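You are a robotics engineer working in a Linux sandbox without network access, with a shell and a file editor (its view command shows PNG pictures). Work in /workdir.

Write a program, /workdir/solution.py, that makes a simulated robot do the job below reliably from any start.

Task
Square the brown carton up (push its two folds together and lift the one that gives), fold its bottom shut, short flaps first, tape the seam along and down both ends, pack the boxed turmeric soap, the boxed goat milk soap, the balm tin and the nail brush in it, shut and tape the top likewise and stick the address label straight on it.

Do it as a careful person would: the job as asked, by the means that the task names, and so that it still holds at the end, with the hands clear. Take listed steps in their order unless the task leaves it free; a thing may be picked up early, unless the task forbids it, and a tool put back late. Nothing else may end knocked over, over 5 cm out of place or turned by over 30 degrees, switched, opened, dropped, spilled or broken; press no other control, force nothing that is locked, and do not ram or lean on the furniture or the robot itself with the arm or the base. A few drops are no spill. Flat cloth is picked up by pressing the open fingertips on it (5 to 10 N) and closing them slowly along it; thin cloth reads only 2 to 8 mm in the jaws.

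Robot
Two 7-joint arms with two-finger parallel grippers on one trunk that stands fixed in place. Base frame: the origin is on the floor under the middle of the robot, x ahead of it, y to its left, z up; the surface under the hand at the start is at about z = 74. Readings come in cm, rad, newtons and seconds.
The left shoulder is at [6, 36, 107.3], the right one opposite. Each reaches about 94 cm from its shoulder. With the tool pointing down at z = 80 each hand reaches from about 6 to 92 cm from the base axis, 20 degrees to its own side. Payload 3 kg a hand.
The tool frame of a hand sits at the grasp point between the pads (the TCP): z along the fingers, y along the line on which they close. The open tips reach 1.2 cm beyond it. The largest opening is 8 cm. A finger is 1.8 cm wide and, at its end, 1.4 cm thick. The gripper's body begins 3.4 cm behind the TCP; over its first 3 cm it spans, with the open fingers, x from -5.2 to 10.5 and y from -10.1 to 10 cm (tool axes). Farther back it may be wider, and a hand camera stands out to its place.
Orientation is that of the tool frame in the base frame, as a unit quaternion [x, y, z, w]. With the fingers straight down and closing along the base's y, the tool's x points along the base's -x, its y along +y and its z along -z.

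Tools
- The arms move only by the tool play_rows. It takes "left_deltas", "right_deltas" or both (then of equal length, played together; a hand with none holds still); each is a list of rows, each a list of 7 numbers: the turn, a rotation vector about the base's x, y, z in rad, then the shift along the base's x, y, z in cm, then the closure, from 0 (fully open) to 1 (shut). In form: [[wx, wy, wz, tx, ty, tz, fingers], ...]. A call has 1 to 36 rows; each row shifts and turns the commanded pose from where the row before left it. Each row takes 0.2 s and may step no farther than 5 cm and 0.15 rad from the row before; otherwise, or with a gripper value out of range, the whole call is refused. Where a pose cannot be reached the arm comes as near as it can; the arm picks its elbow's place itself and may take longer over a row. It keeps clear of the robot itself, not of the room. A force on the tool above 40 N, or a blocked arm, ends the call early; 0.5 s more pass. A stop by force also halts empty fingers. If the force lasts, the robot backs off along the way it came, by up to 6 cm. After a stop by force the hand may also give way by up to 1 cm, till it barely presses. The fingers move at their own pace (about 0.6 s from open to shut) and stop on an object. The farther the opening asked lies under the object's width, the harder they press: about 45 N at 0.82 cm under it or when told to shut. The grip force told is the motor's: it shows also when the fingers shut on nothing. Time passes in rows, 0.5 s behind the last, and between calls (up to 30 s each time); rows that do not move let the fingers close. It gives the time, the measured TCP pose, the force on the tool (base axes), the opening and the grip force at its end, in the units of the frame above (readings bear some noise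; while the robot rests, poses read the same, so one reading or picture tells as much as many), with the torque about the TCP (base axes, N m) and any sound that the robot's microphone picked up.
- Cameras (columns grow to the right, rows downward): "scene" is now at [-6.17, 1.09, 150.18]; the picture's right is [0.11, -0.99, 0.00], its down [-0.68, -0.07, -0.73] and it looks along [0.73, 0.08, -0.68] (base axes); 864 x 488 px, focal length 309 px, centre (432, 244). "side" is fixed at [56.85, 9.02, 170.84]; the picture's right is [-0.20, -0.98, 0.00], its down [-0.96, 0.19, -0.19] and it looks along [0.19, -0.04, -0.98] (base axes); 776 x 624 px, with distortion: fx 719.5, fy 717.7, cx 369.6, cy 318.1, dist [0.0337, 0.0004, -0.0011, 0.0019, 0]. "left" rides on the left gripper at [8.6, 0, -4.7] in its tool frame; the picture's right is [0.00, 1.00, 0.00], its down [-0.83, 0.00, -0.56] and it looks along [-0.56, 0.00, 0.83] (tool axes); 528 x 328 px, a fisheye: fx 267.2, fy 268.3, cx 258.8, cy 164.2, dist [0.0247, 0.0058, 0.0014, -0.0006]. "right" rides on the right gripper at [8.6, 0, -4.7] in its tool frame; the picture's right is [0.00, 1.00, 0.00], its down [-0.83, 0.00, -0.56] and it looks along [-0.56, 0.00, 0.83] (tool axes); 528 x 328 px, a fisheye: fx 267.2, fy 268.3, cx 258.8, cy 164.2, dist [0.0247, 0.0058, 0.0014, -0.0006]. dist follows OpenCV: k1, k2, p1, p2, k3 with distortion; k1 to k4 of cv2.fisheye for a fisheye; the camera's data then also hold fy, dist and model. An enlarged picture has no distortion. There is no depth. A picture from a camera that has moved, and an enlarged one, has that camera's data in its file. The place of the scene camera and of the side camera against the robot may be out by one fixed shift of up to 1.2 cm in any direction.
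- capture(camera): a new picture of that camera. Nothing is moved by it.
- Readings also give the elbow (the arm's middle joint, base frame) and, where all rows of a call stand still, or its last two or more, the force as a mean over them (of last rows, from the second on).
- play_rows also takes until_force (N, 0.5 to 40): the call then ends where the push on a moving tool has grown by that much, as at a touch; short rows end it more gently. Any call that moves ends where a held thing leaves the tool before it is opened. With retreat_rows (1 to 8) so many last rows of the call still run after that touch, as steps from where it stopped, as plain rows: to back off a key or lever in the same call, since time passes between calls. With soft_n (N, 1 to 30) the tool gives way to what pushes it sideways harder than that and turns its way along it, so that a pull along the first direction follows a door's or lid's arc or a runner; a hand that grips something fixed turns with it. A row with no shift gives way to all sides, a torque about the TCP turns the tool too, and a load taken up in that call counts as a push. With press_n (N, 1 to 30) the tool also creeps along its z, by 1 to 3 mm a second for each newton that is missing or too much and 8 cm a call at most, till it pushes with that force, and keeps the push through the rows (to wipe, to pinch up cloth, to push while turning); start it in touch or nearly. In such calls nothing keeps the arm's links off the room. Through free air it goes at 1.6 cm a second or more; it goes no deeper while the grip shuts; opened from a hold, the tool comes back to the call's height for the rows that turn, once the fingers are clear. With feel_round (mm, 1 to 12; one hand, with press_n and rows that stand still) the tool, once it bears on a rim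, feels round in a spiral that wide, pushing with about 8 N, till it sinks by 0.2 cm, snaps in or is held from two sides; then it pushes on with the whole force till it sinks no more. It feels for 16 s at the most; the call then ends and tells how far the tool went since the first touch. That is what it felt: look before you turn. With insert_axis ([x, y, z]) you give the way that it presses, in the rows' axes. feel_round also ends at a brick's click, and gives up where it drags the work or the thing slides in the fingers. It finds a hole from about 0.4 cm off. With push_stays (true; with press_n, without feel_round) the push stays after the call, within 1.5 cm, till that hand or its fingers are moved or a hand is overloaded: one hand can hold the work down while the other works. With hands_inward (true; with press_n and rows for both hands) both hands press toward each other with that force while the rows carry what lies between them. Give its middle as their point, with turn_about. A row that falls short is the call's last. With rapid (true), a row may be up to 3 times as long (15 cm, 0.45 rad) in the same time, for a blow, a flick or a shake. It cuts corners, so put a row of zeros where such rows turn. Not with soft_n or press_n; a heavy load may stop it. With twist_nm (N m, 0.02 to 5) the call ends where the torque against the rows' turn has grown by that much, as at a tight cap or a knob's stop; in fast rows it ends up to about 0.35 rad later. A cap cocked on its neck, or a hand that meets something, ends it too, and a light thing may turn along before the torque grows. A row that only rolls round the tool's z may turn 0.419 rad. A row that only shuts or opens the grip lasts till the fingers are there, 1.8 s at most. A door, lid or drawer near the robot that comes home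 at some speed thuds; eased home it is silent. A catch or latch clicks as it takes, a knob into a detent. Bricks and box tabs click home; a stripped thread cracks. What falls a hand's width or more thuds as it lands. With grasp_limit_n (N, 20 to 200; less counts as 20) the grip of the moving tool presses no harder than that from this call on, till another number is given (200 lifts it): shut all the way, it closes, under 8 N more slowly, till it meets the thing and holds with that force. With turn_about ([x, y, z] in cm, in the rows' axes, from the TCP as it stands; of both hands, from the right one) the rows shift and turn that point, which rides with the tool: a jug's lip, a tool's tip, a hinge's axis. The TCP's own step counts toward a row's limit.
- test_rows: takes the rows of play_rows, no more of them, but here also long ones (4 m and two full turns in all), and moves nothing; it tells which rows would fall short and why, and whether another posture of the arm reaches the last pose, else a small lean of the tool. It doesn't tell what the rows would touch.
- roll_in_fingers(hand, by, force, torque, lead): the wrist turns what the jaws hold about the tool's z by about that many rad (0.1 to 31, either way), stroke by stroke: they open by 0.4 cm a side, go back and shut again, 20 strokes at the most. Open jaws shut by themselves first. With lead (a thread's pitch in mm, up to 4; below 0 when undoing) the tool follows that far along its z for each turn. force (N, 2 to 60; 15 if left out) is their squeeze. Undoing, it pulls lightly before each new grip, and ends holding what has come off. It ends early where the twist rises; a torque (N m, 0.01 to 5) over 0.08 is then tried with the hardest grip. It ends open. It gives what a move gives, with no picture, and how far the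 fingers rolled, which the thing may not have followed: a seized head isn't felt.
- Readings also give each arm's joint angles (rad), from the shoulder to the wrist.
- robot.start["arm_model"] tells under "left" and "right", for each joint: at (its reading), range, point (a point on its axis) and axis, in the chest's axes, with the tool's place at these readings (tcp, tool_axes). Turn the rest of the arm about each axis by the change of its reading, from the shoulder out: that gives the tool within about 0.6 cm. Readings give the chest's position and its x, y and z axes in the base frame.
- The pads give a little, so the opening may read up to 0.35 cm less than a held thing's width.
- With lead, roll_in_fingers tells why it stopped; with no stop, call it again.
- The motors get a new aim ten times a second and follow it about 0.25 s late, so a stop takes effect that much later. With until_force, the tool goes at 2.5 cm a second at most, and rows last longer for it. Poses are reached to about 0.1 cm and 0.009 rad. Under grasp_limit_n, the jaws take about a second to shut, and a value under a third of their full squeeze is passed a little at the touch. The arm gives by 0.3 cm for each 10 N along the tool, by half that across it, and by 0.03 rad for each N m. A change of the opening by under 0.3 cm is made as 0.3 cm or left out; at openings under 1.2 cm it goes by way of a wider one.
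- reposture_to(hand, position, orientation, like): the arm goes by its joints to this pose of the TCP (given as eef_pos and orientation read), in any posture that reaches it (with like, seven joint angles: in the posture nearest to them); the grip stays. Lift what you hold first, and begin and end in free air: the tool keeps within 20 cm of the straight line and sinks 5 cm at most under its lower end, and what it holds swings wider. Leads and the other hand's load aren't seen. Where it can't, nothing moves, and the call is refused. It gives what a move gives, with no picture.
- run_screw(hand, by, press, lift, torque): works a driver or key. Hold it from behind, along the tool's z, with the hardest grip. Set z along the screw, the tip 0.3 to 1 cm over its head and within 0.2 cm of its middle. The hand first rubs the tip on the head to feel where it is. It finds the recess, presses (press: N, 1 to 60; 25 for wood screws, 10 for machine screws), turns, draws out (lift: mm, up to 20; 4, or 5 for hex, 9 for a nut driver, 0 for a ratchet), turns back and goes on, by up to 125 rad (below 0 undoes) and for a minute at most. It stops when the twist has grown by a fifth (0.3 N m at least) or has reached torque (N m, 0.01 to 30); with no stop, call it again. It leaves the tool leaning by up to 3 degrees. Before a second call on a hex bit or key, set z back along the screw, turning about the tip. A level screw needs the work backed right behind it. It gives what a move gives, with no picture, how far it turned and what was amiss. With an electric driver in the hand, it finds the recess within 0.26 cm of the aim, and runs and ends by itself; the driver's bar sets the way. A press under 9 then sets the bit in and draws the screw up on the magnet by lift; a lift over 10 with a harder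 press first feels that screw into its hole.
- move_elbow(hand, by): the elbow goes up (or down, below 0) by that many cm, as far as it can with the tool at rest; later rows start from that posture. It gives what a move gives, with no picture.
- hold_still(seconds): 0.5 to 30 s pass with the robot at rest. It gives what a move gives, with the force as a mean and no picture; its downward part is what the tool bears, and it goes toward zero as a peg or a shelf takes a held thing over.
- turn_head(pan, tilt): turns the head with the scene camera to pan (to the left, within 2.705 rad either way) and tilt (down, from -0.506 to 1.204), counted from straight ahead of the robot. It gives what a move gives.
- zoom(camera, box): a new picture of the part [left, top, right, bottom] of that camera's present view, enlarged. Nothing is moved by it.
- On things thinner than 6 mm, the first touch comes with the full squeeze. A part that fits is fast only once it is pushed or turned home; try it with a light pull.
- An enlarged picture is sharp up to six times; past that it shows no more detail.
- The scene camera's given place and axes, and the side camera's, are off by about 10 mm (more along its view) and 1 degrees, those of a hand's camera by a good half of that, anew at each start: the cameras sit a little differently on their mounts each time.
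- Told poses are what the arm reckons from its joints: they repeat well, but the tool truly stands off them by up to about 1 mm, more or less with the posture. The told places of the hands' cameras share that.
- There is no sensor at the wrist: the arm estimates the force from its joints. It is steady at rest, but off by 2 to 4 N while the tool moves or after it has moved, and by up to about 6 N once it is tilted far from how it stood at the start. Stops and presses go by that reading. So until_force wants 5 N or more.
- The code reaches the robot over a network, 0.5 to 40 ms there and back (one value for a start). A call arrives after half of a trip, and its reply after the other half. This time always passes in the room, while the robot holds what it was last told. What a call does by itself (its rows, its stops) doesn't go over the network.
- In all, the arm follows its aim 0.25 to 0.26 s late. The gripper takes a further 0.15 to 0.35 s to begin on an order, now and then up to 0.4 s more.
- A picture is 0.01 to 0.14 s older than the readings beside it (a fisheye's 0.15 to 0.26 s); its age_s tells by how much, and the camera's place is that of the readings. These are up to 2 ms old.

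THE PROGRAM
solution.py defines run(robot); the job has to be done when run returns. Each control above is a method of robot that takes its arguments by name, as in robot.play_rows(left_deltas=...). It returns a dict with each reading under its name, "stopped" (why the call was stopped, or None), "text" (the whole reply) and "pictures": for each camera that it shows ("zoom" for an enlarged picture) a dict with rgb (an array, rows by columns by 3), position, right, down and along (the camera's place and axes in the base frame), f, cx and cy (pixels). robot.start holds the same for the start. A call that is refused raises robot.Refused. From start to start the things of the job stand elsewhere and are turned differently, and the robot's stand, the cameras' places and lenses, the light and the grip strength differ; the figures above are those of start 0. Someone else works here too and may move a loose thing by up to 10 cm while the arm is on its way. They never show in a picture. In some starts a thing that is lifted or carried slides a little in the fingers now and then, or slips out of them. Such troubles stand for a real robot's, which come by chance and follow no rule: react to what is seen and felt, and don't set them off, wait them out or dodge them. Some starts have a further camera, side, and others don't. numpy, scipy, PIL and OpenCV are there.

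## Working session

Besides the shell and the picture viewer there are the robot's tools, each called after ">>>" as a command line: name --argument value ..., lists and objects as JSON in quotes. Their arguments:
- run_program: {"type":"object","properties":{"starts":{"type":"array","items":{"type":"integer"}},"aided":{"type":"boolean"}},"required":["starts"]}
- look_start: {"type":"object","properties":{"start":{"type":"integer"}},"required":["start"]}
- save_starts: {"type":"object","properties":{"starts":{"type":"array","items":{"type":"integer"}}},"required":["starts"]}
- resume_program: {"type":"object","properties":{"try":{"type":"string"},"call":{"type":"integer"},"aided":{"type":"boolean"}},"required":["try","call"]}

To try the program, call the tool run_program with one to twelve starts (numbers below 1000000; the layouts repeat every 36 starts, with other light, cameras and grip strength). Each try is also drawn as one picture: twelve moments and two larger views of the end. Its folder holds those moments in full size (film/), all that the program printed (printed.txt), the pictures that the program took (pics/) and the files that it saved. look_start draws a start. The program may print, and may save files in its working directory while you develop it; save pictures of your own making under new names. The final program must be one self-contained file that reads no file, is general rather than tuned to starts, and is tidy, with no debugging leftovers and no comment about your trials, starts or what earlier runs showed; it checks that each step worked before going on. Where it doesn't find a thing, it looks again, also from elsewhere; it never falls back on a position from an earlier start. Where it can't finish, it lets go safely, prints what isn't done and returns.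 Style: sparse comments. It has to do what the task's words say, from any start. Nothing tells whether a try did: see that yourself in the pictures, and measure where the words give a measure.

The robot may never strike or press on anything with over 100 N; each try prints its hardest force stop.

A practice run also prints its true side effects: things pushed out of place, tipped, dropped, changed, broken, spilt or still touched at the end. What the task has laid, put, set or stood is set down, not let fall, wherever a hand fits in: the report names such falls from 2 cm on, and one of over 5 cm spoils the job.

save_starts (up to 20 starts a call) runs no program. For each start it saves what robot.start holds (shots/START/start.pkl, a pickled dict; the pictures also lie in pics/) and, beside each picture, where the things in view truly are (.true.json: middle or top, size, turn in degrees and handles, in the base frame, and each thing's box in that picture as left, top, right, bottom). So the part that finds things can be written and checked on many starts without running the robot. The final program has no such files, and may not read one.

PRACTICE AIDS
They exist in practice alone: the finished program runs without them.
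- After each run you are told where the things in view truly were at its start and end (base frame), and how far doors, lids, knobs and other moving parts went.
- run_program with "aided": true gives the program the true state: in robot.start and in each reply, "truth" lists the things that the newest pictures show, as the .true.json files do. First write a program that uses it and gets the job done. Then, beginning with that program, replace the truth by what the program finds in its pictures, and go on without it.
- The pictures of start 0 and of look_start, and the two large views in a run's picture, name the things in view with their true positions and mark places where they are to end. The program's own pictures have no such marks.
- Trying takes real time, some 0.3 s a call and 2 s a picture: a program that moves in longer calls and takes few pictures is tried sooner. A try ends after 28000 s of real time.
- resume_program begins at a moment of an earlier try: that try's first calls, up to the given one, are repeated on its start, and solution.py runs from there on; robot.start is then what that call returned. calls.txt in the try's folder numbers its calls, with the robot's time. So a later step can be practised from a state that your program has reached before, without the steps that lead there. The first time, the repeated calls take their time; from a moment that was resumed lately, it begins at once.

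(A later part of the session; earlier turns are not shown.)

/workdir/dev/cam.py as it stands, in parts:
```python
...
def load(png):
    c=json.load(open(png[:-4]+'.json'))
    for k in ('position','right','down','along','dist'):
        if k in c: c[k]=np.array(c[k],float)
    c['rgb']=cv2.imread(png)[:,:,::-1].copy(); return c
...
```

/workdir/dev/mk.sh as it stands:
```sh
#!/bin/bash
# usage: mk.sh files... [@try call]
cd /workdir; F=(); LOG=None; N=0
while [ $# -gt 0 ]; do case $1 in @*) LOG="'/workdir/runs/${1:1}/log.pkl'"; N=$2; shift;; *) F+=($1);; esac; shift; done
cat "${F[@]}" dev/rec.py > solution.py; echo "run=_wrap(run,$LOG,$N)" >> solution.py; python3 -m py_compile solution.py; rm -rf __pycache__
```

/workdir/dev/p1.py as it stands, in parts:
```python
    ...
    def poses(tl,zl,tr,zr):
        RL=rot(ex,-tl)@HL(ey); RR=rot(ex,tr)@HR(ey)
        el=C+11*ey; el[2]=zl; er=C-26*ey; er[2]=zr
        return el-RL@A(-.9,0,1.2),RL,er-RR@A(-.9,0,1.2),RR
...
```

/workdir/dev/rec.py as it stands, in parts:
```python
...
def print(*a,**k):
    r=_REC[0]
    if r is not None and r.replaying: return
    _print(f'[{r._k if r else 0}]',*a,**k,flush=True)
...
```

View /workdir/dev/s.png

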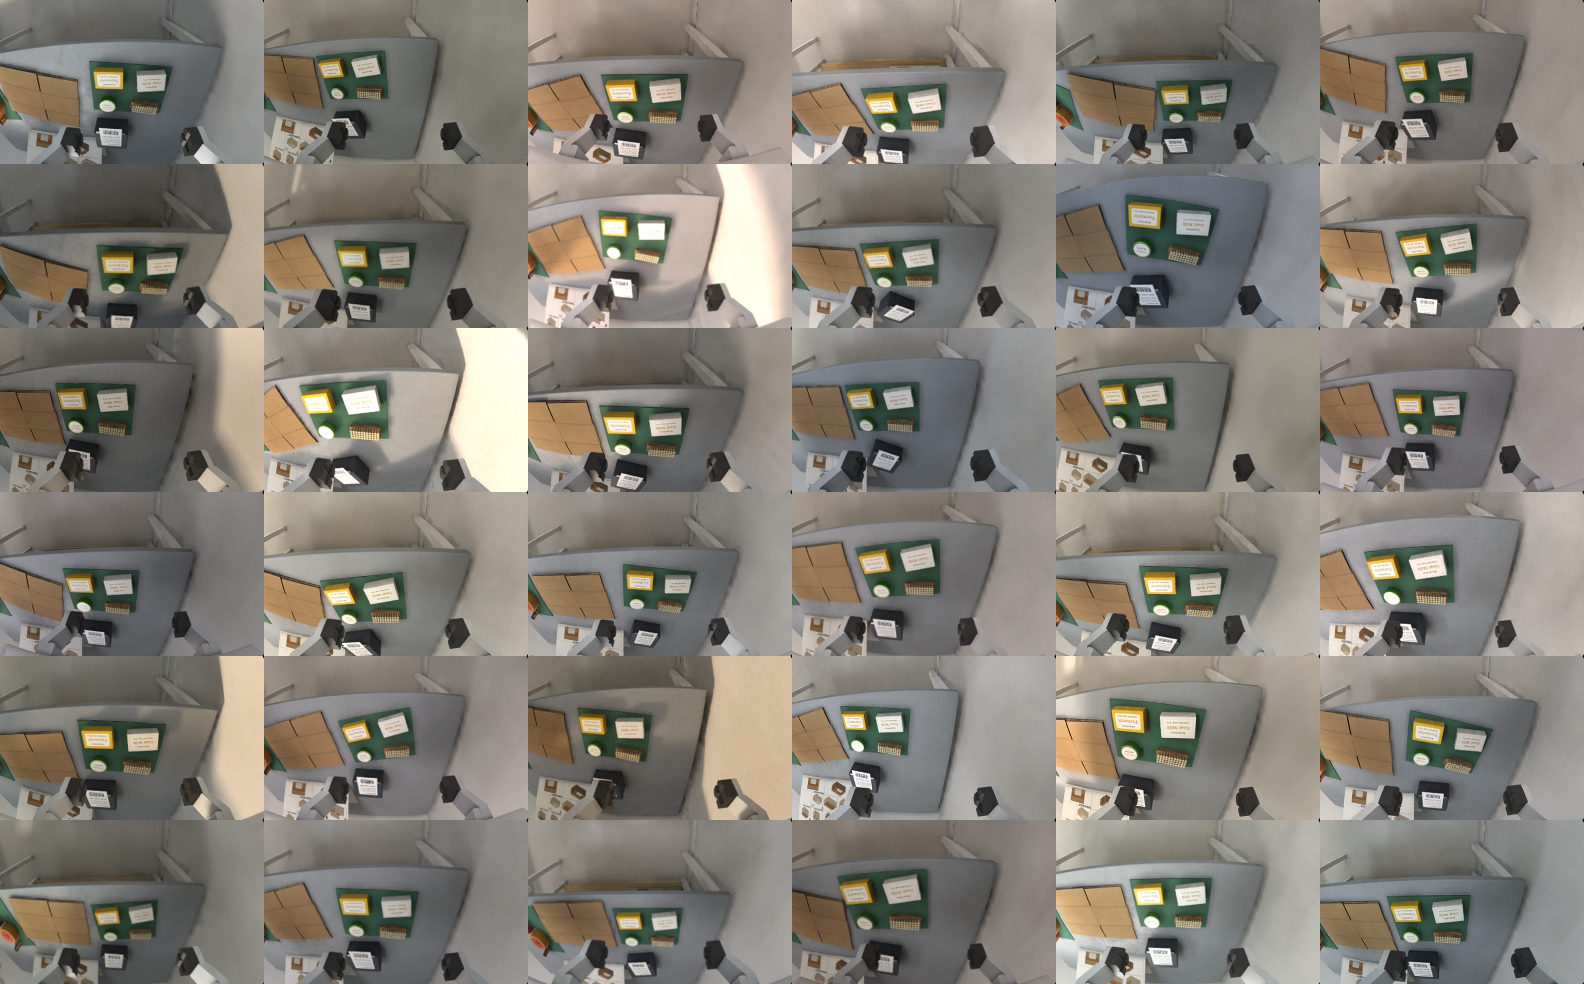

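```bash
mkdir -p /workdir/src; cd /workdir; cat > src/a_base.py <<'E'
"""Erects a carton, tapes its bottom, packs it, tapes its top and labels it (cm, degrees, newtons)."""
import itertools

import cv2
import numpy as np
from scipy.spatial.transform import Rotation

X, Y, Z = np.eye(3)
HANDS = ('left', 'right')
SIDE = {'left': 1, 'right': -1}
TABLE, MAT = 74.0, 74.5
TIP = 1.2
CAMERA = np.array([8.6, 0, -4.7])
CAMERA_AXIS = np.array([-0.562, 0, 0.827])


class Failed(Exception):
    pass


def vec(*values):
    return np.array(values, float)


def unit(v):
    return np.asarray(v, float) / np.linalg.norm(v)


def sin(deg):
    return np.sin(np.radians(deg))


def cos(deg):
    return np.cos(np.radians(deg))


def heading(deg):
    return vec(cos(deg), sin(deg), 0)


def rot(axis, deg):
    return Rotation.from_rotvec(unit(axis) * np.radians(deg)).as_matrix()


def at_height(p, z):
    return vec(p[0], p[1], z)


def wrap(deg, period=360):
    return (deg + period / 2) % period - period / 2


def frame(z, x):
    """Tool axes with the fingers along z and the camera towards x."""
    z = unit(z)
    x = unit(x - z * (z @ x))
    return np.column_stack([x, np.cross(z, x), z])


def tilted(d, tilt=0):
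    """Fingers down, camera towards d, the camera's side raised by tilt."""
    return frame(d * sin(tilt) - Z * cos(tilt), d * cos(tilt) + Z * sin(tilt))


def viewing(target, d, tilt, distance):
    """Tool pose whose camera has the target in the middle of its picture."""
    R = tilted(d, tilt)
    return target - R @ (CAMERA + distance * CAMERA_AXIS), R, 0


def both(poses):
    return {h: [pose[h] for pose in poses] for h in HANDS}


E
cat > src/b_vision.py <<'E'
# ---------------------------------------------------------------- vision

FOCAL, WIDE, HIGH = 267.0, 720, 400
MIDDLE = np.array([WIDE / 2, HIGH / 2])
CORNERS = np.array(list(itertools.product((0, 1), repeat=3)), float)


def ramp(x, low, high):
    return np.clip((x - low) / (high - low), 0, 1)


TONES = {
    'brown': lambda r, b, light: ramp(r - b, 0.2, 0.6) * ramp(r, -0.1, 0.1),
    'green': lambda r, b, light: ramp(-r, 0.1, 0.5),
    'red': lambda r, b, light: ramp(r, 0.25, 0.65),
}


class Eye:
    """A hand camera: its lens, its colour cast and the error of its mount."""

    def __init__(self, shot):
        x, y = (np.mgrid[:HIGH, :WIDE][::-1] - MIDDLE[:, None, None]) / FOCAL
        r = np.maximum(np.hypot(x, y), 1e-9)
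        t = np.arctan(r)
        scale = t * np.polyval([*shot['dist'][::-1], 1], t * t) / r
        self.u = (shot['cx'] + shot['f'] * x * scale).astype(np.float32)
        self.v = (shot['cy'] + shot['fy'] * y * scale).astype(np.float32)
        rows, columns = shot['rgb'].shape[:2]
        self.inside = (self.u > 1) & (self.u < columns - 2) & (self.v > 1) & (self.v < rows - 2)
        self.mount = np.zeros(6)
        self.cast = None


class View:
    """One picture of a hand camera, freed of distortion and colour cast."""

    def __init__(self, eye, shot, opening):
        self.eye = eye
        self.told = np.array(shot['position']), np.column_stack([shot[k] for k in ('right', 'down', 'along')])
        rgb = cv2.remap(np.ascontiguousarray(shot['rgb']), eye.u, eye.v, cv2.INTER_LINEAR)
        logs = np.log(cv2.GaussianBlur(rgb.astype(np.float32), (0, 0), 0.8) + 8)
        chroma = logs[..., ::2] - logs[..., 1:2]
        self.valid = eye.inside & ~self.fingers(opening)
        if eye.cast is None:
            eye.cast = np.median(chroma[self.valid & (np.abs(chroma).max(2) < 0.25)], axis=0)
        self.channels = (*np.moveaxis(chroma - eye.cast, 2, 0), logs[..., 1])
        self.tones = {}

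    @staticmethod
    def fingers(opening):
        axes = np.column_stack([Y, np.cross(CAMERA_AXIS, Y), CAMERA_AXIS])
        mask = np.zeros((HIGH, WIDE), np.uint8)
        for s in (1, -1):
            finger = vec(-1.7, s * (opening / 2 - 0.6), -2) + CORNERS * vec(3.4, s * 3.2, 3.9)
            q = (finger - CAMERA) @ axes
            cv2.fillConvexPoly(mask, cv2.convexHull((MIDDLE + FOCAL * q[:, :2] / q[:, 2:]).astype(np.int32)), 1)
        return mask > 0

    def tone(self, name):
        if name not in self.tones:
            self.tones[name] = TONES[name](*self.channels).astype(np.float32)
        return self.tones[name]

    def project(self, points):
        p, R = self.told
        mount = self.eye.mount
        q = (points - p - R @ mount[:3]) @ R @ Rotation.from_rotvec(np.radians(mount[3:])).as_matrix()
        return MIDDLE + FOCAL * q[..., :2] / np.maximum(q[..., 2:], 1.0)

    def sample(self, image, pixels):
        """Values of an image at these pixels, NaN where nothing can be seen."""
        pixels = pixels.astype(np.float32)
        image = np.where(self.valid, image, np.nan).astype(np.float32)
        return cv2.remap(image, pixels[..., 0], pixels[..., 1], cv2.INTER_LINEAR, borderValue=np.nan)

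    def mask(self, solids):
        mask = np.zeros((HIGH, WIDE), np.uint8)
        for solid in solids:
            cv2.fillConvexPoly(mask, cv2.convexHull((16 * self.project(solid)).astype(np.int32)), 1, shift=4)
        return mask

    def outline(self, solids):
        """Points on the silhouette of convex solids: corner numbers, shares between them, pixels, normals."""
        parts, first = [], 0
        for solid in solids:
            q = self.project(solid)
            hull = cv2.convexHull(q.astype(np.float32), returnPoints=False)[:, 0]
            for i, j in zip(hull, np.roll(hull, -1)):
                step = q[j] - q[i]
                length = np.linalg.norm(step)
                if length < 2:
                    continue
                count = int(min(length, 600) / 5) + 1
                t = (np.arange(count) + 0.5) / count
                normal = vec(step[1], -step[0]) / length
                parts.append(np.column_stack([np.full(count, first + i), np.full(count, first + j), t,
                                              q[i] + t[:, None] * step, np.tile(normal, (count, 1))]))
            first += len(solid)
        rows = np.vstack(parts or [np.zeros((1, 7))])
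        beyond = rows[:, 3:5] + np.array([2.0, 4.0])[:, None, None] * rows[:, 5:7]
        rows = rows[(self.sample(self.mask(solids), beyond) < 0.3).all(0)]
        return rows[:, :2].astype(int), rows[:, 2:3], rows[:, 3:5], rows[:, 5:7]

    def edge_offsets(self, tone, pixels, normals, reach):
        """How far along each normal the tone ends, and how clearly."""
        steps = np.arange(-reach - 3, reach + 4)
        profile = self.sample(self.tone(tone), pixels[:, None] + steps[:, None] * normals[:, None])
        windows = np.lib.stride_tricks.sliding_window_view(profile, 7, axis=1)
        drop = np.nan_to_num(windows @ vec(0.25, 0.35, 0.4, 0, -0.4, -0.35, -0.25))
        best = np.argmax(drop * (1 - 0.4 * np.abs(steps[3:-3]) / reach), axis=1)
        rows = np.arange(len(best))
        slope = np.maximum(np.nan_to_num(-np.diff(windows[rows, best], axis=1)), 0) ** 2 + 1e-9
        return best - reach + slope @ (np.arange(6) - 2.5) / slope.sum(1), drop[rows, best]


def block(origin, a, b, c):
    return origin + CORNERS @ np.array([a, b, c])


def slab(pose, length, width, low, high):
    a, b = heading(pose[2]) * length, heading(pose[2] + 90) * width
    return block(at_height(pose, low) - (a + b) / 2, a, b, (high - low) * Z)


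def disc(centre, radius, low, high):
    return np.array([at_height(centre + radius * heading(a), z) for a in range(0, 360, 15) for z in (low, high)])


def fit(model, guess, spread, views, tone, reaches=(20, 12, 7, 4, 3), eye=None):
    """Moves the model's outline onto the edges of a tone. Gives its parameters and the share that matched.

    With an eye, that camera's mount is estimated as well."""
    count = len(guess)
    prior = np.r_[guess, np.zeros(6 if eye else 0)].astype(float)
    spread = np.r_[spread, [0.6] * (6 if eye else 0)]
    x = np.r_[guess, eye.mount if eye else []].astype(float)

    def corners(x):
        if eye:
            eye.mount = x[count:]
        return model(x[:count])

    def misfit(x):
        points = np.vstack(corners(x))
        errors = []
        for view, ends, t, edge, normals in found:
            q = view.project(points)
            errors.append(((q[ends[:, 0]] * (1 - t) + q[ends[:, 1]] * t - edge) * normals).sum(1))
        return np.concatenate(errors)

    for reach in reaches:
        solids, found, clear = corners(x), [], []
        for view in views:
            ends, t, pixels, normals = view.outline(solids)
            if len(pixels):
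                offset, drop = view.edge_offsets(tone, pixels, normals, reach)
                found.append((view, ends, t, pixels + offset[:, None] * normals, normals))
                clear.append(drop > 0.25)
        if not found:
            return x[:count], 0.0
        clear = np.concatenate(clear)
        for scale in (reach / 2, reach / 3, reach / 4):
            error = misfit(x)
            J = np.column_stack([(misfit(x + d) - error) / 0.01 for d in 0.01 * np.eye(len(x))])
            weight = clear / (1 + (error / scale) ** 2) / (4 * scale) ** 2
            x = x - np.linalg.solve(J.T @ (weight[:, None] * J) + np.diag(spread ** -2.0),
                                    J.T @ (weight * error) + (x - prior) / spread ** 2)
    return x[:count], float(np.mean(clear & (np.abs(misfit(x)) < 2)))


def plan_view(views, tone, z, cell=0.25, region=((45, 100), (-65, 55))):
    """The tone as seen from above on a level plane; also gives each cell's place."""
    xs, ys = (np.arange(low, high, cell) for low, high in region)
    places = np.stack(np.broadcast_arrays(xs[:, None], ys[None], float(z)), -1)
    layers = np.array([view.sample(view.tone(tone), view.project(places)) for view in views])
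    seen = np.isfinite(layers).sum(0)
    return np.nansum(layers, 0) / np.maximum(seen, 1), places


def patches(views, tone, z, close=1.0, **where):
    """Rectangles round the patches of a tone, the largest first: pose, length, width."""
    plan, places = plan_view(views, tone, z, **where)
    cell = places[1, 0, 0] - places[0, 0, 0]
    mask = cv2.morphologyEx((plan > 0.5).astype(np.uint8), cv2.MORPH_OPEN, np.ones((3, 3)))
    mask = cv2.morphologyEx(mask, cv2.MORPH_CLOSE, np.ones((int(close / cell) | 1,) * 2))
    found = []
    for contour in cv2.findContours(mask, cv2.RETR_EXTERNAL, cv2.CHAIN_APPROX_SIMPLE)[0]:
        points = places[contour[:, 0, 1], contour[:, 0, 0], :2].astype(np.float32)
        (x, y), (a, b), angle = cv2.minAreaRect(points)
        found.append((vec(x, y, wrap(angle + 90 * (b > a), 180)), max(a, b), min(a, b)))
    return sorted(found, key=lambda patch: -patch[1] * patch[2])


E
cat > src/c_robot.py <<'E'
# ---------------------------------------------------------------- motion

class Arms:
    """Drives both hands through waypoints (position, axes, closure) and keeps the commanded poses."""

    def __init__(self, robot):
        self.robot, self.reply = robot, robot.start
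        self.pose, self.eyes, self.heard = {}, {}, set()
        for h in HANDS:
            self.pose[h] = (*self.measured(h), 1 - min(self.opening(h), 8) / 8)

    def measured(self, h):
        return np.array(self.reply[h + '_eef_pos']), Rotation.from_quat(self.reply[h + '_orientation']).as_matrix()

    def opening(self, h):
        return self.reply[h + '_width']

    def force(self, h):
        return np.array(self.reply[h + '_force'])

    def torque(self, h):
        return np.array(self.reply[h + '_ft_torque'])

    def resync(self):
        self.pose = {h: (*self.measured(h), self.pose[h][2]) for h in HANDS}

    def go(self, left=None, right=None, speed=3.0, turn=0.14, **options):
        """Speed and turn are per row. A waypoint may leave parts out. False if the move was cut short."""
        paths = {h: [path] if isinstance(path, tuple) else path
                 for h, path in zip(HANDS, (left, right)) if path is not None}
        now = {h: self.pose[h] for h in paths}
        steps = []
        for i in range(max(map(len, paths.values()))):
            goal, spin = {}, {}
            for h, path in paths.items():
                given = path[min(i, len(path) - 1)] + (None, None)
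                goal[h] = tuple(old if new is None else new for old, new in zip(now[h], given))
                spin[h] = Rotation.from_matrix(goal[h][1] @ now[h][1].T).as_rotvec()
            need = max(max(np.linalg.norm(goal[h][0] - now[h][0]) / speed, np.linalg.norm(spin[h]) / turn)
                       for h in paths)
            count = max(1, int(np.ceil(need - 1e-6)))
            for share in np.arange(1, count + 1) / count:
                steps.append({h: (now[h][0] + share * (goal[h][0] - now[h][0]),
                                  Rotation.from_rotvec(share * spin[h]).as_matrix() @ now[h][1], goal[h][2])
                              for h in paths})
            now = goal
        return all(self.play(steps[i:i + 36], options) for i in range(0, len(steps), 36))

    def play(self, steps, options):
        rows = {h + '_deltas': [] for h in steps[0]}
        for step in steps:
            for h, (p, R, closure) in step.items():
                spin = Rotation.from_matrix(R @ self.pose[h][1].T).as_rotvec()
                rows[h + '_deltas'].append([float(x) for x in (*spin, *(p - self.pose[h][0]), closure)])
                self.pose[h] = p, R, closure
        self.reply = self.robot.play_rows(**rows, **options)
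        for line in self.reply['text'].splitlines():
            if line.startswith('heard:'):
                self.heard.update(sound.strip() for sound in line[6:].split(','))
        if self.reply['stopped'] or 'out of reach' in self.reply['text']:
            self.resync()
            return False
        return True

    def grip(self, h, closure, **options):
        return self.go(**{h: (None, None, closure)}, **options)

    def wait(self, seconds):
        self.reply = self.robot.hold_still(seconds=seconds)

    def look(self, *hands):
        self.wait(0.5)
        views = []
        for h in hands:
            shot = self.robot.capture(camera=h)['pictures'][h]
            if h not in self.eyes:
                self.eyes[h] = Eye(shot)
            views.append(View(self.eyes[h], shot, self.opening(h)))
        return views


E
cat > dev/e.py <<'E'
def run(robot):
    a=Arms(robot)
    a.go(**{h:(vec(56,30*SIDE[h],106),tilted(-X,10),0) for h in HANDS})
    V=a.look(*HANDS); M={}
    for h,view in zip(HANDS,V):
        P=[p for p in patches([view],'green',MAT,close=3) if p[0][1]*SIDE[h]>0]; M[h]=at_height(P[0][0],MAT); print(h,P[0])
    for yaw,tilt,D in ((265,5,33),(180,45,30),(95,5,33),(30,25,30),(150,20,24)):
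        ok=a.go(**{h:viewing(M[h],heading(yaw*SIDE[h]),tilt,D) for h in HANDS}); a.look(*HANDS)
        if not ok: print(yaw,a.reply['text'][:200])
    C=vec(67,-7,75)
    a.go(left=viewing(C+8*Y,heading(120),10,34),right=viewing(C-8*Y,heading(-120),10,34)); a.look(*HANDS)
    a.go(left=viewing(vec(86,23,81.5),heading(180),5,24),right=viewing(M['right'],heading(180),20,26)); a.look(*HANDS)
    a.go(left=viewing(M['left']+vec(-4,-5,2),heading(270),25,18)); a.look('left')
    a.go(left=viewing(M['left']+vec(5,4,2),heading(270),25,18)); a.look('left')
E
dev/mk.sh src/a_base.py src/b_vision.py src/c_robot.py dev/e.py; grep -n "heard" -m3 runs/056_start26/printed.txt; python3 - <<'E'
import sys; sys.path.insert(0,'dev')
from cam import *
L=logs('056_start26')
for nm,kw,r in L[1:]:
    if 'heard' in r.get('text',''): print(r['text']); print(r.keys()); break
print({k:(v if k!='rgb' else v.shape) for k,v in pickle.load(open('shots/0/start.pkl','rb'))['pictures']['left'].items()})
E
```

```text
85:[166]    >> heard: rip
87:[168]    >> heard: rip
89:[170]    >> heard: rip
t: 570.4
left_eef_pos: [63.12, -3.76, 85.39]
left_orientation: [0.13, 0.943, -0.042, 0.304]
left_force: [-1.5, 0.4, 20.7]
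left_ft_torque: [0.01, -0.33, 0.17]
left_width: 7.9
left_gripper_force: 0.1
left_joint angles: [1.171, 0.754, -0.482, 1.95, 0.709, -0.037, -0.093]
left_elbow: [20.0, 12.61, 125.31]
right_eef_pos: [79.43, -8.61, 104.48]
right_orientation: [0.568, 0.425, 0.56, -0.428]
right_force: [-4.2, 3.5, 5.7]
right_ft_torque: [-0.08, 0.26, -0.58]
right_width: 2.2
right_gripper_force: 40.0
right_joint angles: [-0.559, 1.004, 1.054, 1.541, 1.162, 0.712, 0.93]
right_elbow: [34.3, -45.18, 120.81]
right joints allow a turn about the tool's z of: [1.047, -5.236]
chest position: [-0.05, 0.0, 107.3]
chest axes: [[1.0, 0.0, 0.0006], [0.0, 1.0, 0.0], [-0.0006, 0.0, 1.0]]
head pan, tilt: [0.213, 0.747]
heard: rip
dict_keys(['stopped', 'text', 't', 'left_eef_pos', 'left_orientation', 'left_force', 'left_ft_torque', 'left_width', 'left_gripper_force', 'left_joint angles', 'left_elbow', 'right_eef_pos', 'right_orientation', 'right_force', 'right_ft_torque', 'right_width', 'right_gripper_force', 'right_joint angles', 'right_elbow', "right joints allow a turn about the tool's z of", 'chest position', 'chest axes', 'head pan, tilt', 'heard', 'truth', 'pictures'])
{'position': array([ 43.05,  28.89, 107.73]), 'right': array([4.0e-04, 1.0e+00, 1.2e-03]), 'down': array([ 0.8272, -0.0011,  0.562 ]), 'along': array([ 5.620e-01,  8.000e-04, -8.272e-01]), 'f': 267.2, 'cx': 258.8, 'cy': 164.2, 'fy': 268.3, 'dist': array([ 0.0247,  0.0058,  0.0014, -0.0006]), 'model': 'fisheye', 'age_s': 0.234, 'rgb': (328, 528, 3)}
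```

```bash
cd /workdir; ls; ls src dev; wc -l src/* dev/*.py; cat src/a_base.py src/b_vision.py src/c_robot.py
```

```text
dev
pics
runs
shots
solution.py
src
start0
dev:
cam.py
e.py
e2.py
e3.py
e4.py
e5.py
e_sq.py
kin.py
lf.txt
lib0.py
mk.sh
p1.py
rec.py
s.png
sheet.py
summ.py
summ.txt
t.py

src:
a_base.py
b_vision.py
c_robot.py
   74 src/a_base.py
  194 src/b_vision.py
   81 src/c_robot.py
   39 dev/cam.py
   14 dev/e.py
   66 dev/e2.py
   67 dev/e3.py
  102 dev/e4.py
   95 dev/e5.py
   47 dev/e_sq.py
   58 dev/kin.py
  130 dev/lib0.py
  291 dev/p1.py
   46 dev/rec.py
   17 dev/sheet.py
   11 dev/summ.py
   16 dev/t.py
 1348 total
"""Erects a carton, tapes its bottom, packs it, tapes its top and labels it (cm, degrees, newtons)."""
import itertools

import cv2
import numpy as np
from scipy.spatial.transform import Rotation

X, Y, Z = np.eye(3)
HANDS = ('left', 'right')
SIDE = {'left': 1, 'right': -1}
TABLE, MAT = 74.0, 74.5
TIP = 1.2
CAMERA = np.array([8.6, 0, -4.7])
CAMERA_AXIS = np.array([-0.562, 0, 0.827])


class Failed(Exception):
    pass


def vec(*values):
    return np.array(values, float)


def unit(v):
    return np.asarray(v, float) / np.linalg.norm(v)


def sin(deg):
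    return np.sin(np.radians(deg))


def cos(deg):
    return np.cos(np.radians(deg))


def heading(deg):
    return vec(cos(deg), sin(deg), 0)


def rot(axis, deg):
    return Rotation.from_rotvec(unit(axis) * np.radians(deg)).as_matrix()


def at_height(p, z):
    return vec(p[0], p[1], z)


def wrap(deg, period=360):
    return (deg + period / 2) % period - period / 2


def frame(z, x):
    """Tool axes with the fingers along z and the camera towards x."""
    z = unit(z)
    x = unit(x - z * (z @ x))
    return np.column_stack([x, np.cross(z, x), z])


def tilted(d, tilt=0):
    """Fingers down, camera towards d, the camera's side raised by tilt."""
    return frame(d * sin(tilt) - Z * cos(tilt), d * cos(tilt) + Z * sin(tilt))


def viewing(target, d, tilt, distance):
    """Tool pose whose camera has the target in the middle of its picture."""
    R = tilted(d, tilt)
    return target - R @ (CAMERA + distance * CAMERA_AXIS), R, 0


def both(poses):
    return {h: [pose[h] for pose in poses] for h in HANDS}


# ---------------------------------------------------------------- vision

FOCAL, WIDE, HIGH = 267.0, 720, 400
MIDDLE = np.array([WIDE / 2, HIGH / 2])
CORNERS = np.array(list(itertools.product((0, 1), repeat=3)), float)


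def ramp(x, low, high):
    return np.clip((x - low) / (high - low), 0, 1)


TONES = {
    'brown': lambda r, b, light: ramp(r - b, 0.2, 0.6) * ramp(r, -0.1, 0.1),
    'green': lambda r, b, light: ramp(-r, 0.1, 0.5),
    'red': lambda r, b, light: ramp(r, 0.25, 0.65),
}


class Eye:
    """A hand camera: its lens, its colour cast and the error of its mount."""

    def __init__(self, shot):
        x, y = (np.mgrid[:HIGH, :WIDE][::-1] - MIDDLE[:, None, None]) / FOCAL
        r = np.maximum(np.hypot(x, y), 1e-9)
        t = np.arctan(r)
        scale = t * np.polyval([*shot['dist'][::-1], 1], t * t) / r
        self.u = (shot['cx'] + shot['f'] * x * scale).astype(np.float32)
        self.v = (shot['cy'] + shot['fy'] * y * scale).astype(np.float32)
        rows, columns = shot['rgb'].shape[:2]
        self.inside = (self.u > 1) & (self.u < columns - 2) & (self.v > 1) & (self.v < rows - 2)
        self.mount = np.zeros(6)
        self.cast = None


class View:
    """One picture of a hand camera, freed of distortion and colour cast."""

    def __init__(self, eye, shot, opening):
        self.eye = eye
        self.told = np.array(shot['position']), np.column_stack([shot[k] for k in ('right', 'down', 'along')])
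        rgb = cv2.remap(np.ascontiguousarray(shot['rgb']), eye.u, eye.v, cv2.INTER_LINEAR)
        logs = np.log(cv2.GaussianBlur(rgb.astype(np.float32), (0, 0), 0.8) + 8)
        chroma = logs[..., ::2] - logs[..., 1:2]
        self.valid = eye.inside & ~self.fingers(opening)
        if eye.cast is None:
            eye.cast = np.median(chroma[self.valid & (np.abs(chroma).max(2) < 0.25)], axis=0)
        self.channels = (*np.moveaxis(chroma - eye.cast, 2, 0), logs[..., 1])
        self.tones = {}

    @staticmethod
    def fingers(opening):
        axes = np.column_stack([Y, np.cross(CAMERA_AXIS, Y), CAMERA_AXIS])
        mask = np.zeros((HIGH, WIDE), np.uint8)
        for s in (1, -1):
            finger = vec(-1.7, s * (opening / 2 - 0.6), -2) + CORNERS * vec(3.4, s * 3.2, 3.9)
            q = (finger - CAMERA) @ axes
            cv2.fillConvexPoly(mask, cv2.convexHull((MIDDLE + FOCAL * q[:, :2] / q[:, 2:]).astype(np.int32)), 1)
        return mask > 0

    def tone(self, name):
        if name not in self.tones:
            self.tones[name] = TONES[name](*self.channels).astype(np.float32)
        return self.tones[name]

    def project(self, points):
        p, R = self.told
        mount = self.eye.mount
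        q = (points - p - R @ mount[:3]) @ R @ Rotation.from_rotvec(np.radians(mount[3:])).as_matrix()
        return MIDDLE + FOCAL * q[..., :2] / np.maximum(q[..., 2:], 1.0)

    def sample(self, image, pixels):
        """Values of an image at these pixels, NaN where nothing can be seen."""
        pixels = pixels.astype(np.float32)
        image = np.where(self.valid, image, np.nan).astype(np.float32)
        return cv2.remap(image, pixels[..., 0], pixels[..., 1], cv2.INTER_LINEAR, borderValue=np.nan)

    def mask(self, solids):
        mask = np.zeros((HIGH, WIDE), np.uint8)
        for solid in solids:
            cv2.fillConvexPoly(mask, cv2.convexHull((16 * self.project(solid)).astype(np.int32)), 1, shift=4)
        return mask

    def outline(self, solids):
        """Points on the silhouette of convex solids: corner numbers, shares between them, pixels, normals."""
        parts, first = [], 0
        for solid in solids:
            q = self.project(solid)
            hull = cv2.convexHull(q.astype(np.float32), returnPoints=False)[:, 0]
            for i, j in zip(hull, np.roll(hull, -1)):
                step = q[j] - q[i]
                length = np.linalg.norm(step)
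                if length < 2:
                    continue
                count = int(min(length, 600) / 5) + 1
                t = (np.arange(count) + 0.5) / count
                normal = vec(step[1], -step[0]) / length
                parts.append(np.column_stack([np.full(count, first + i), np.full(count, first + j), t,
                                              q[i] + t[:, None] * step, np.tile(normal, (count, 1))]))
            first += len(solid)
        rows = np.vstack(parts or [np.zeros((1, 7))])
        beyond = rows[:, 3:5] + np.array([2.0, 4.0])[:, None, None] * rows[:, 5:7]
        rows = rows[(self.sample(self.mask(solids), beyond) < 0.3).all(0)]
        return rows[:, :2].astype(int), rows[:, 2:3], rows[:, 3:5], rows[:, 5:7]

    def edge_offsets(self, tone, pixels, normals, reach):
        """How far along each normal the tone ends, and how clearly."""
        steps = np.arange(-reach - 3, reach + 4)
        profile = self.sample(self.tone(tone), pixels[:, None] + steps[:, None] * normals[:, None])
        windows = np.lib.stride_tricks.sliding_window_view(profile, 7, axis=1)
        drop = np.nan_to_num(windows @ vec(0.25, 0.35, 0.4, 0, -0.4, -0.35, -0.25))
        best = np.argmax(drop * (1 - 0.4 * np.abs(steps[3:-3]) / reach), axis=1)
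        rows = np.arange(len(best))
        slope = np.maximum(np.nan_to_num(-np.diff(windows[rows, best], axis=1)), 0) ** 2 + 1e-9
        return best - reach + slope @ (np.arange(6) - 2.5) / slope.sum(1), drop[rows, best]


def block(origin, a, b, c):
    return origin + CORNERS @ np.array([a, b, c])


def slab(pose, length, width, low, high):
    a, b = heading(pose[2]) * length, heading(pose[2] + 90) * width
    return block(at_height(pose, low) - (a + b) / 2, a, b, (high - low) * Z)


def disc(centre, radius, low, high):
    return np.array([at_height(centre + radius * heading(a), z) for a in range(0, 360, 15) for z in (low, high)])


def fit(model, guess, spread, views, tone, reaches=(20, 12, 7, 4, 3), eye=None):
    """Moves the model's outline onto the edges of a tone. Gives its parameters and the share that matched.

    With an eye, that camera's mount is estimated as well."""
    count = len(guess)
    prior = np.r_[guess, np.zeros(6 if eye else 0)].astype(float)
    spread = np.r_[spread, [0.6] * (6 if eye else 0)]
    x = np.r_[guess, eye.mount if eye else []].astype(float)

    def corners(x):
        if eye:
            eye.mount = x[count:]
        return model(x[:count])

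    def misfit(x):
        points = np.vstack(corners(x))
        errors = []
        for view, ends, t, edge, normals in found:
            q = view.project(points)
            errors.append(((q[ends[:, 0]] * (1 - t) + q[ends[:, 1]] * t - edge) * normals).sum(1))
        return np.concatenate(errors)

    for reach in reaches:
        solids, found, clear = corners(x), [], []
        for view in views:
            ends, t, pixels, normals = view.outline(solids)
            if len(pixels):
                offset, drop = view.edge_offsets(tone, pixels, normals, reach)
                found.append((view, ends, t, pixels + offset[:, None] * normals, normals))
                clear.append(drop > 0.25)
        if not found:
            return x[:count], 0.0
        clear = np.concatenate(clear)
        for scale in (reach / 2, reach / 3, reach / 4):
            error = misfit(x)
            J = np.column_stack([(misfit(x + d) - error) / 0.01 for d in 0.01 * np.eye(len(x))])
            weight = clear / (1 + (error / scale) ** 2) / (4 * scale) ** 2
            x = x - np.linalg.solve(J.T @ (weight[:, None] * J) + np.diag(spread ** -2.0),
                                    J.T @ (weight * error) + (x - prior) / spread ** 2)
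    return x[:count], float(np.mean(clear & (np.abs(misfit(x)) < 2)))


def plan_view(views, tone, z, cell=0.25, region=((45, 100), (-65, 55))):
    """The tone as seen from above on a level plane; also gives each cell's place."""
    xs, ys = (np.arange(low, high, cell) for low, high in region)
    places = np.stack(np.broadcast_arrays(xs[:, None], ys[None], float(z)), -1)
    layers = np.array([view.sample(view.tone(tone), view.project(places)) for view in views])
    seen = np.isfinite(layers).sum(0)
    return np.nansum(layers, 0) / np.maximum(seen, 1), places


def patches(views, tone, z, close=1.0, **where):
    """Rectangles round the patches of a tone, the largest first: pose, length, width."""
    plan, places = plan_view(views, tone, z, **where)
    cell = places[1, 0, 0] - places[0, 0, 0]
    mask = cv2.morphologyEx((plan > 0.5).astype(np.uint8), cv2.MORPH_OPEN, np.ones((3, 3)))
    mask = cv2.morphologyEx(mask, cv2.MORPH_CLOSE, np.ones((int(close / cell) | 1,) * 2))
    found = []
    for contour in cv2.findContours(mask, cv2.RETR_EXTERNAL, cv2.CHAIN_APPROX_SIMPLE)[0]:
        points = places[contour[:, 0, 1], contour[:, 0, 0], :2].astype(np.float32)
        (x, y), (a, b), angle = cv2.minAreaRect(points)
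        found.append((vec(x, y, wrap(angle + 90 * (b > a), 180)), max(a, b), min(a, b)))
    return sorted(found, key=lambda patch: -patch[1] * patch[2])


# ---------------------------------------------------------------- motion

class Arms:
    """Drives both hands through waypoints (position, axes, closure) and keeps the commanded poses."""

    def __init__(self, robot):
        self.robot, self.reply = robot, robot.start
        self.pose, self.eyes, self.heard = {}, {}, set()
        for h in HANDS:
            self.pose[h] = (*self.measured(h), 1 - min(self.opening(h), 8) / 8)

    def measured(self, h):
        return np.array(self.reply[h + '_eef_pos']), Rotation.from_quat(self.reply[h + '_orientation']).as_matrix()

    def opening(self, h):
        return self.reply[h + '_width']

    def force(self, h):
        return np.array(self.reply[h + '_force'])

    def torque(self, h):
        return np.array(self.reply[h + '_ft_torque'])

    def resync(self):
        self.pose = {h: (*self.measured(h), self.pose[h][2]) for h in HANDS}

    def go(self, left=None, right=None, speed=3.0, turn=0.14, **options):
        """Speed and turn are per row. A waypoint may leave parts out. False if the move was cut short."""
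        paths = {h: [path] if isinstance(path, tuple) else path
                 for h, path in zip(HANDS, (left, right)) if path is not None}
        now = {h: self.pose[h] for h in paths}
        steps = []
        for i in range(max(map(len, paths.values()))):
            goal, spin = {}, {}
            for h, path in paths.items():
                given = path[min(i, len(path) - 1)] + (None, None)
                goal[h] = tuple(old if new is None else new for old, new in zip(now[h], given))
                spin[h] = Rotation.from_matrix(goal[h][1] @ now[h][1].T).as_rotvec()
            need = max(max(np.linalg.norm(goal[h][0] - now[h][0]) / speed, np.linalg.norm(spin[h]) / turn)
                       for h in paths)
            count = max(1, int(np.ceil(need - 1e-6)))
            for share in np.arange(1, count + 1) / count:
                steps.append({h: (now[h][0] + share * (goal[h][0] - now[h][0]),
                                  Rotation.from_rotvec(share * spin[h]).as_matrix() @ now[h][1], goal[h][2])
                              for h in paths})
            now = goal
        return all(self.play(steps[i:i + 36], options) for i in range(0, len(steps), 36))

    def play(self, steps, options):
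        rows = {h + '_deltas': [] for h in steps[0]}
        for step in steps:
            for h, (p, R, closure) in step.items():
                spin = Rotation.from_matrix(R @ self.pose[h][1].T).as_rotvec()
                rows[h + '_deltas'].append([float(x) for x in (*spin, *(p - self.pose[h][0]), closure)])
                self.pose[h] = p, R, closure
        self.reply = self.robot.play_rows(**rows, **options)
        for line in self.reply['text'].splitlines():
            if line.startswith('heard:'):
                self.heard.update(sound.strip() for sound in line[6:].split(','))
        if self.reply['stopped'] or 'out of reach' in self.reply['text']:
            self.resync()
            return False
        return True

    def grip(self, h, closure, **options):
        return self.go(**{h: (None, None, closure)}, **options)

    def wait(self, seconds):
        self.reply = self.robot.hold_still(seconds=seconds)

    def look(self, *hands):
        self.wait(0.5)
        views = []
        for h in hands:
            shot = self.robot.capture(camera=h)['pictures'][h]
            if h not in self.eyes:
                self.eyes[h] = Eye(shot)
            views.append(View(self.eyes[h], shot, self.opening(h)))
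        return views
```

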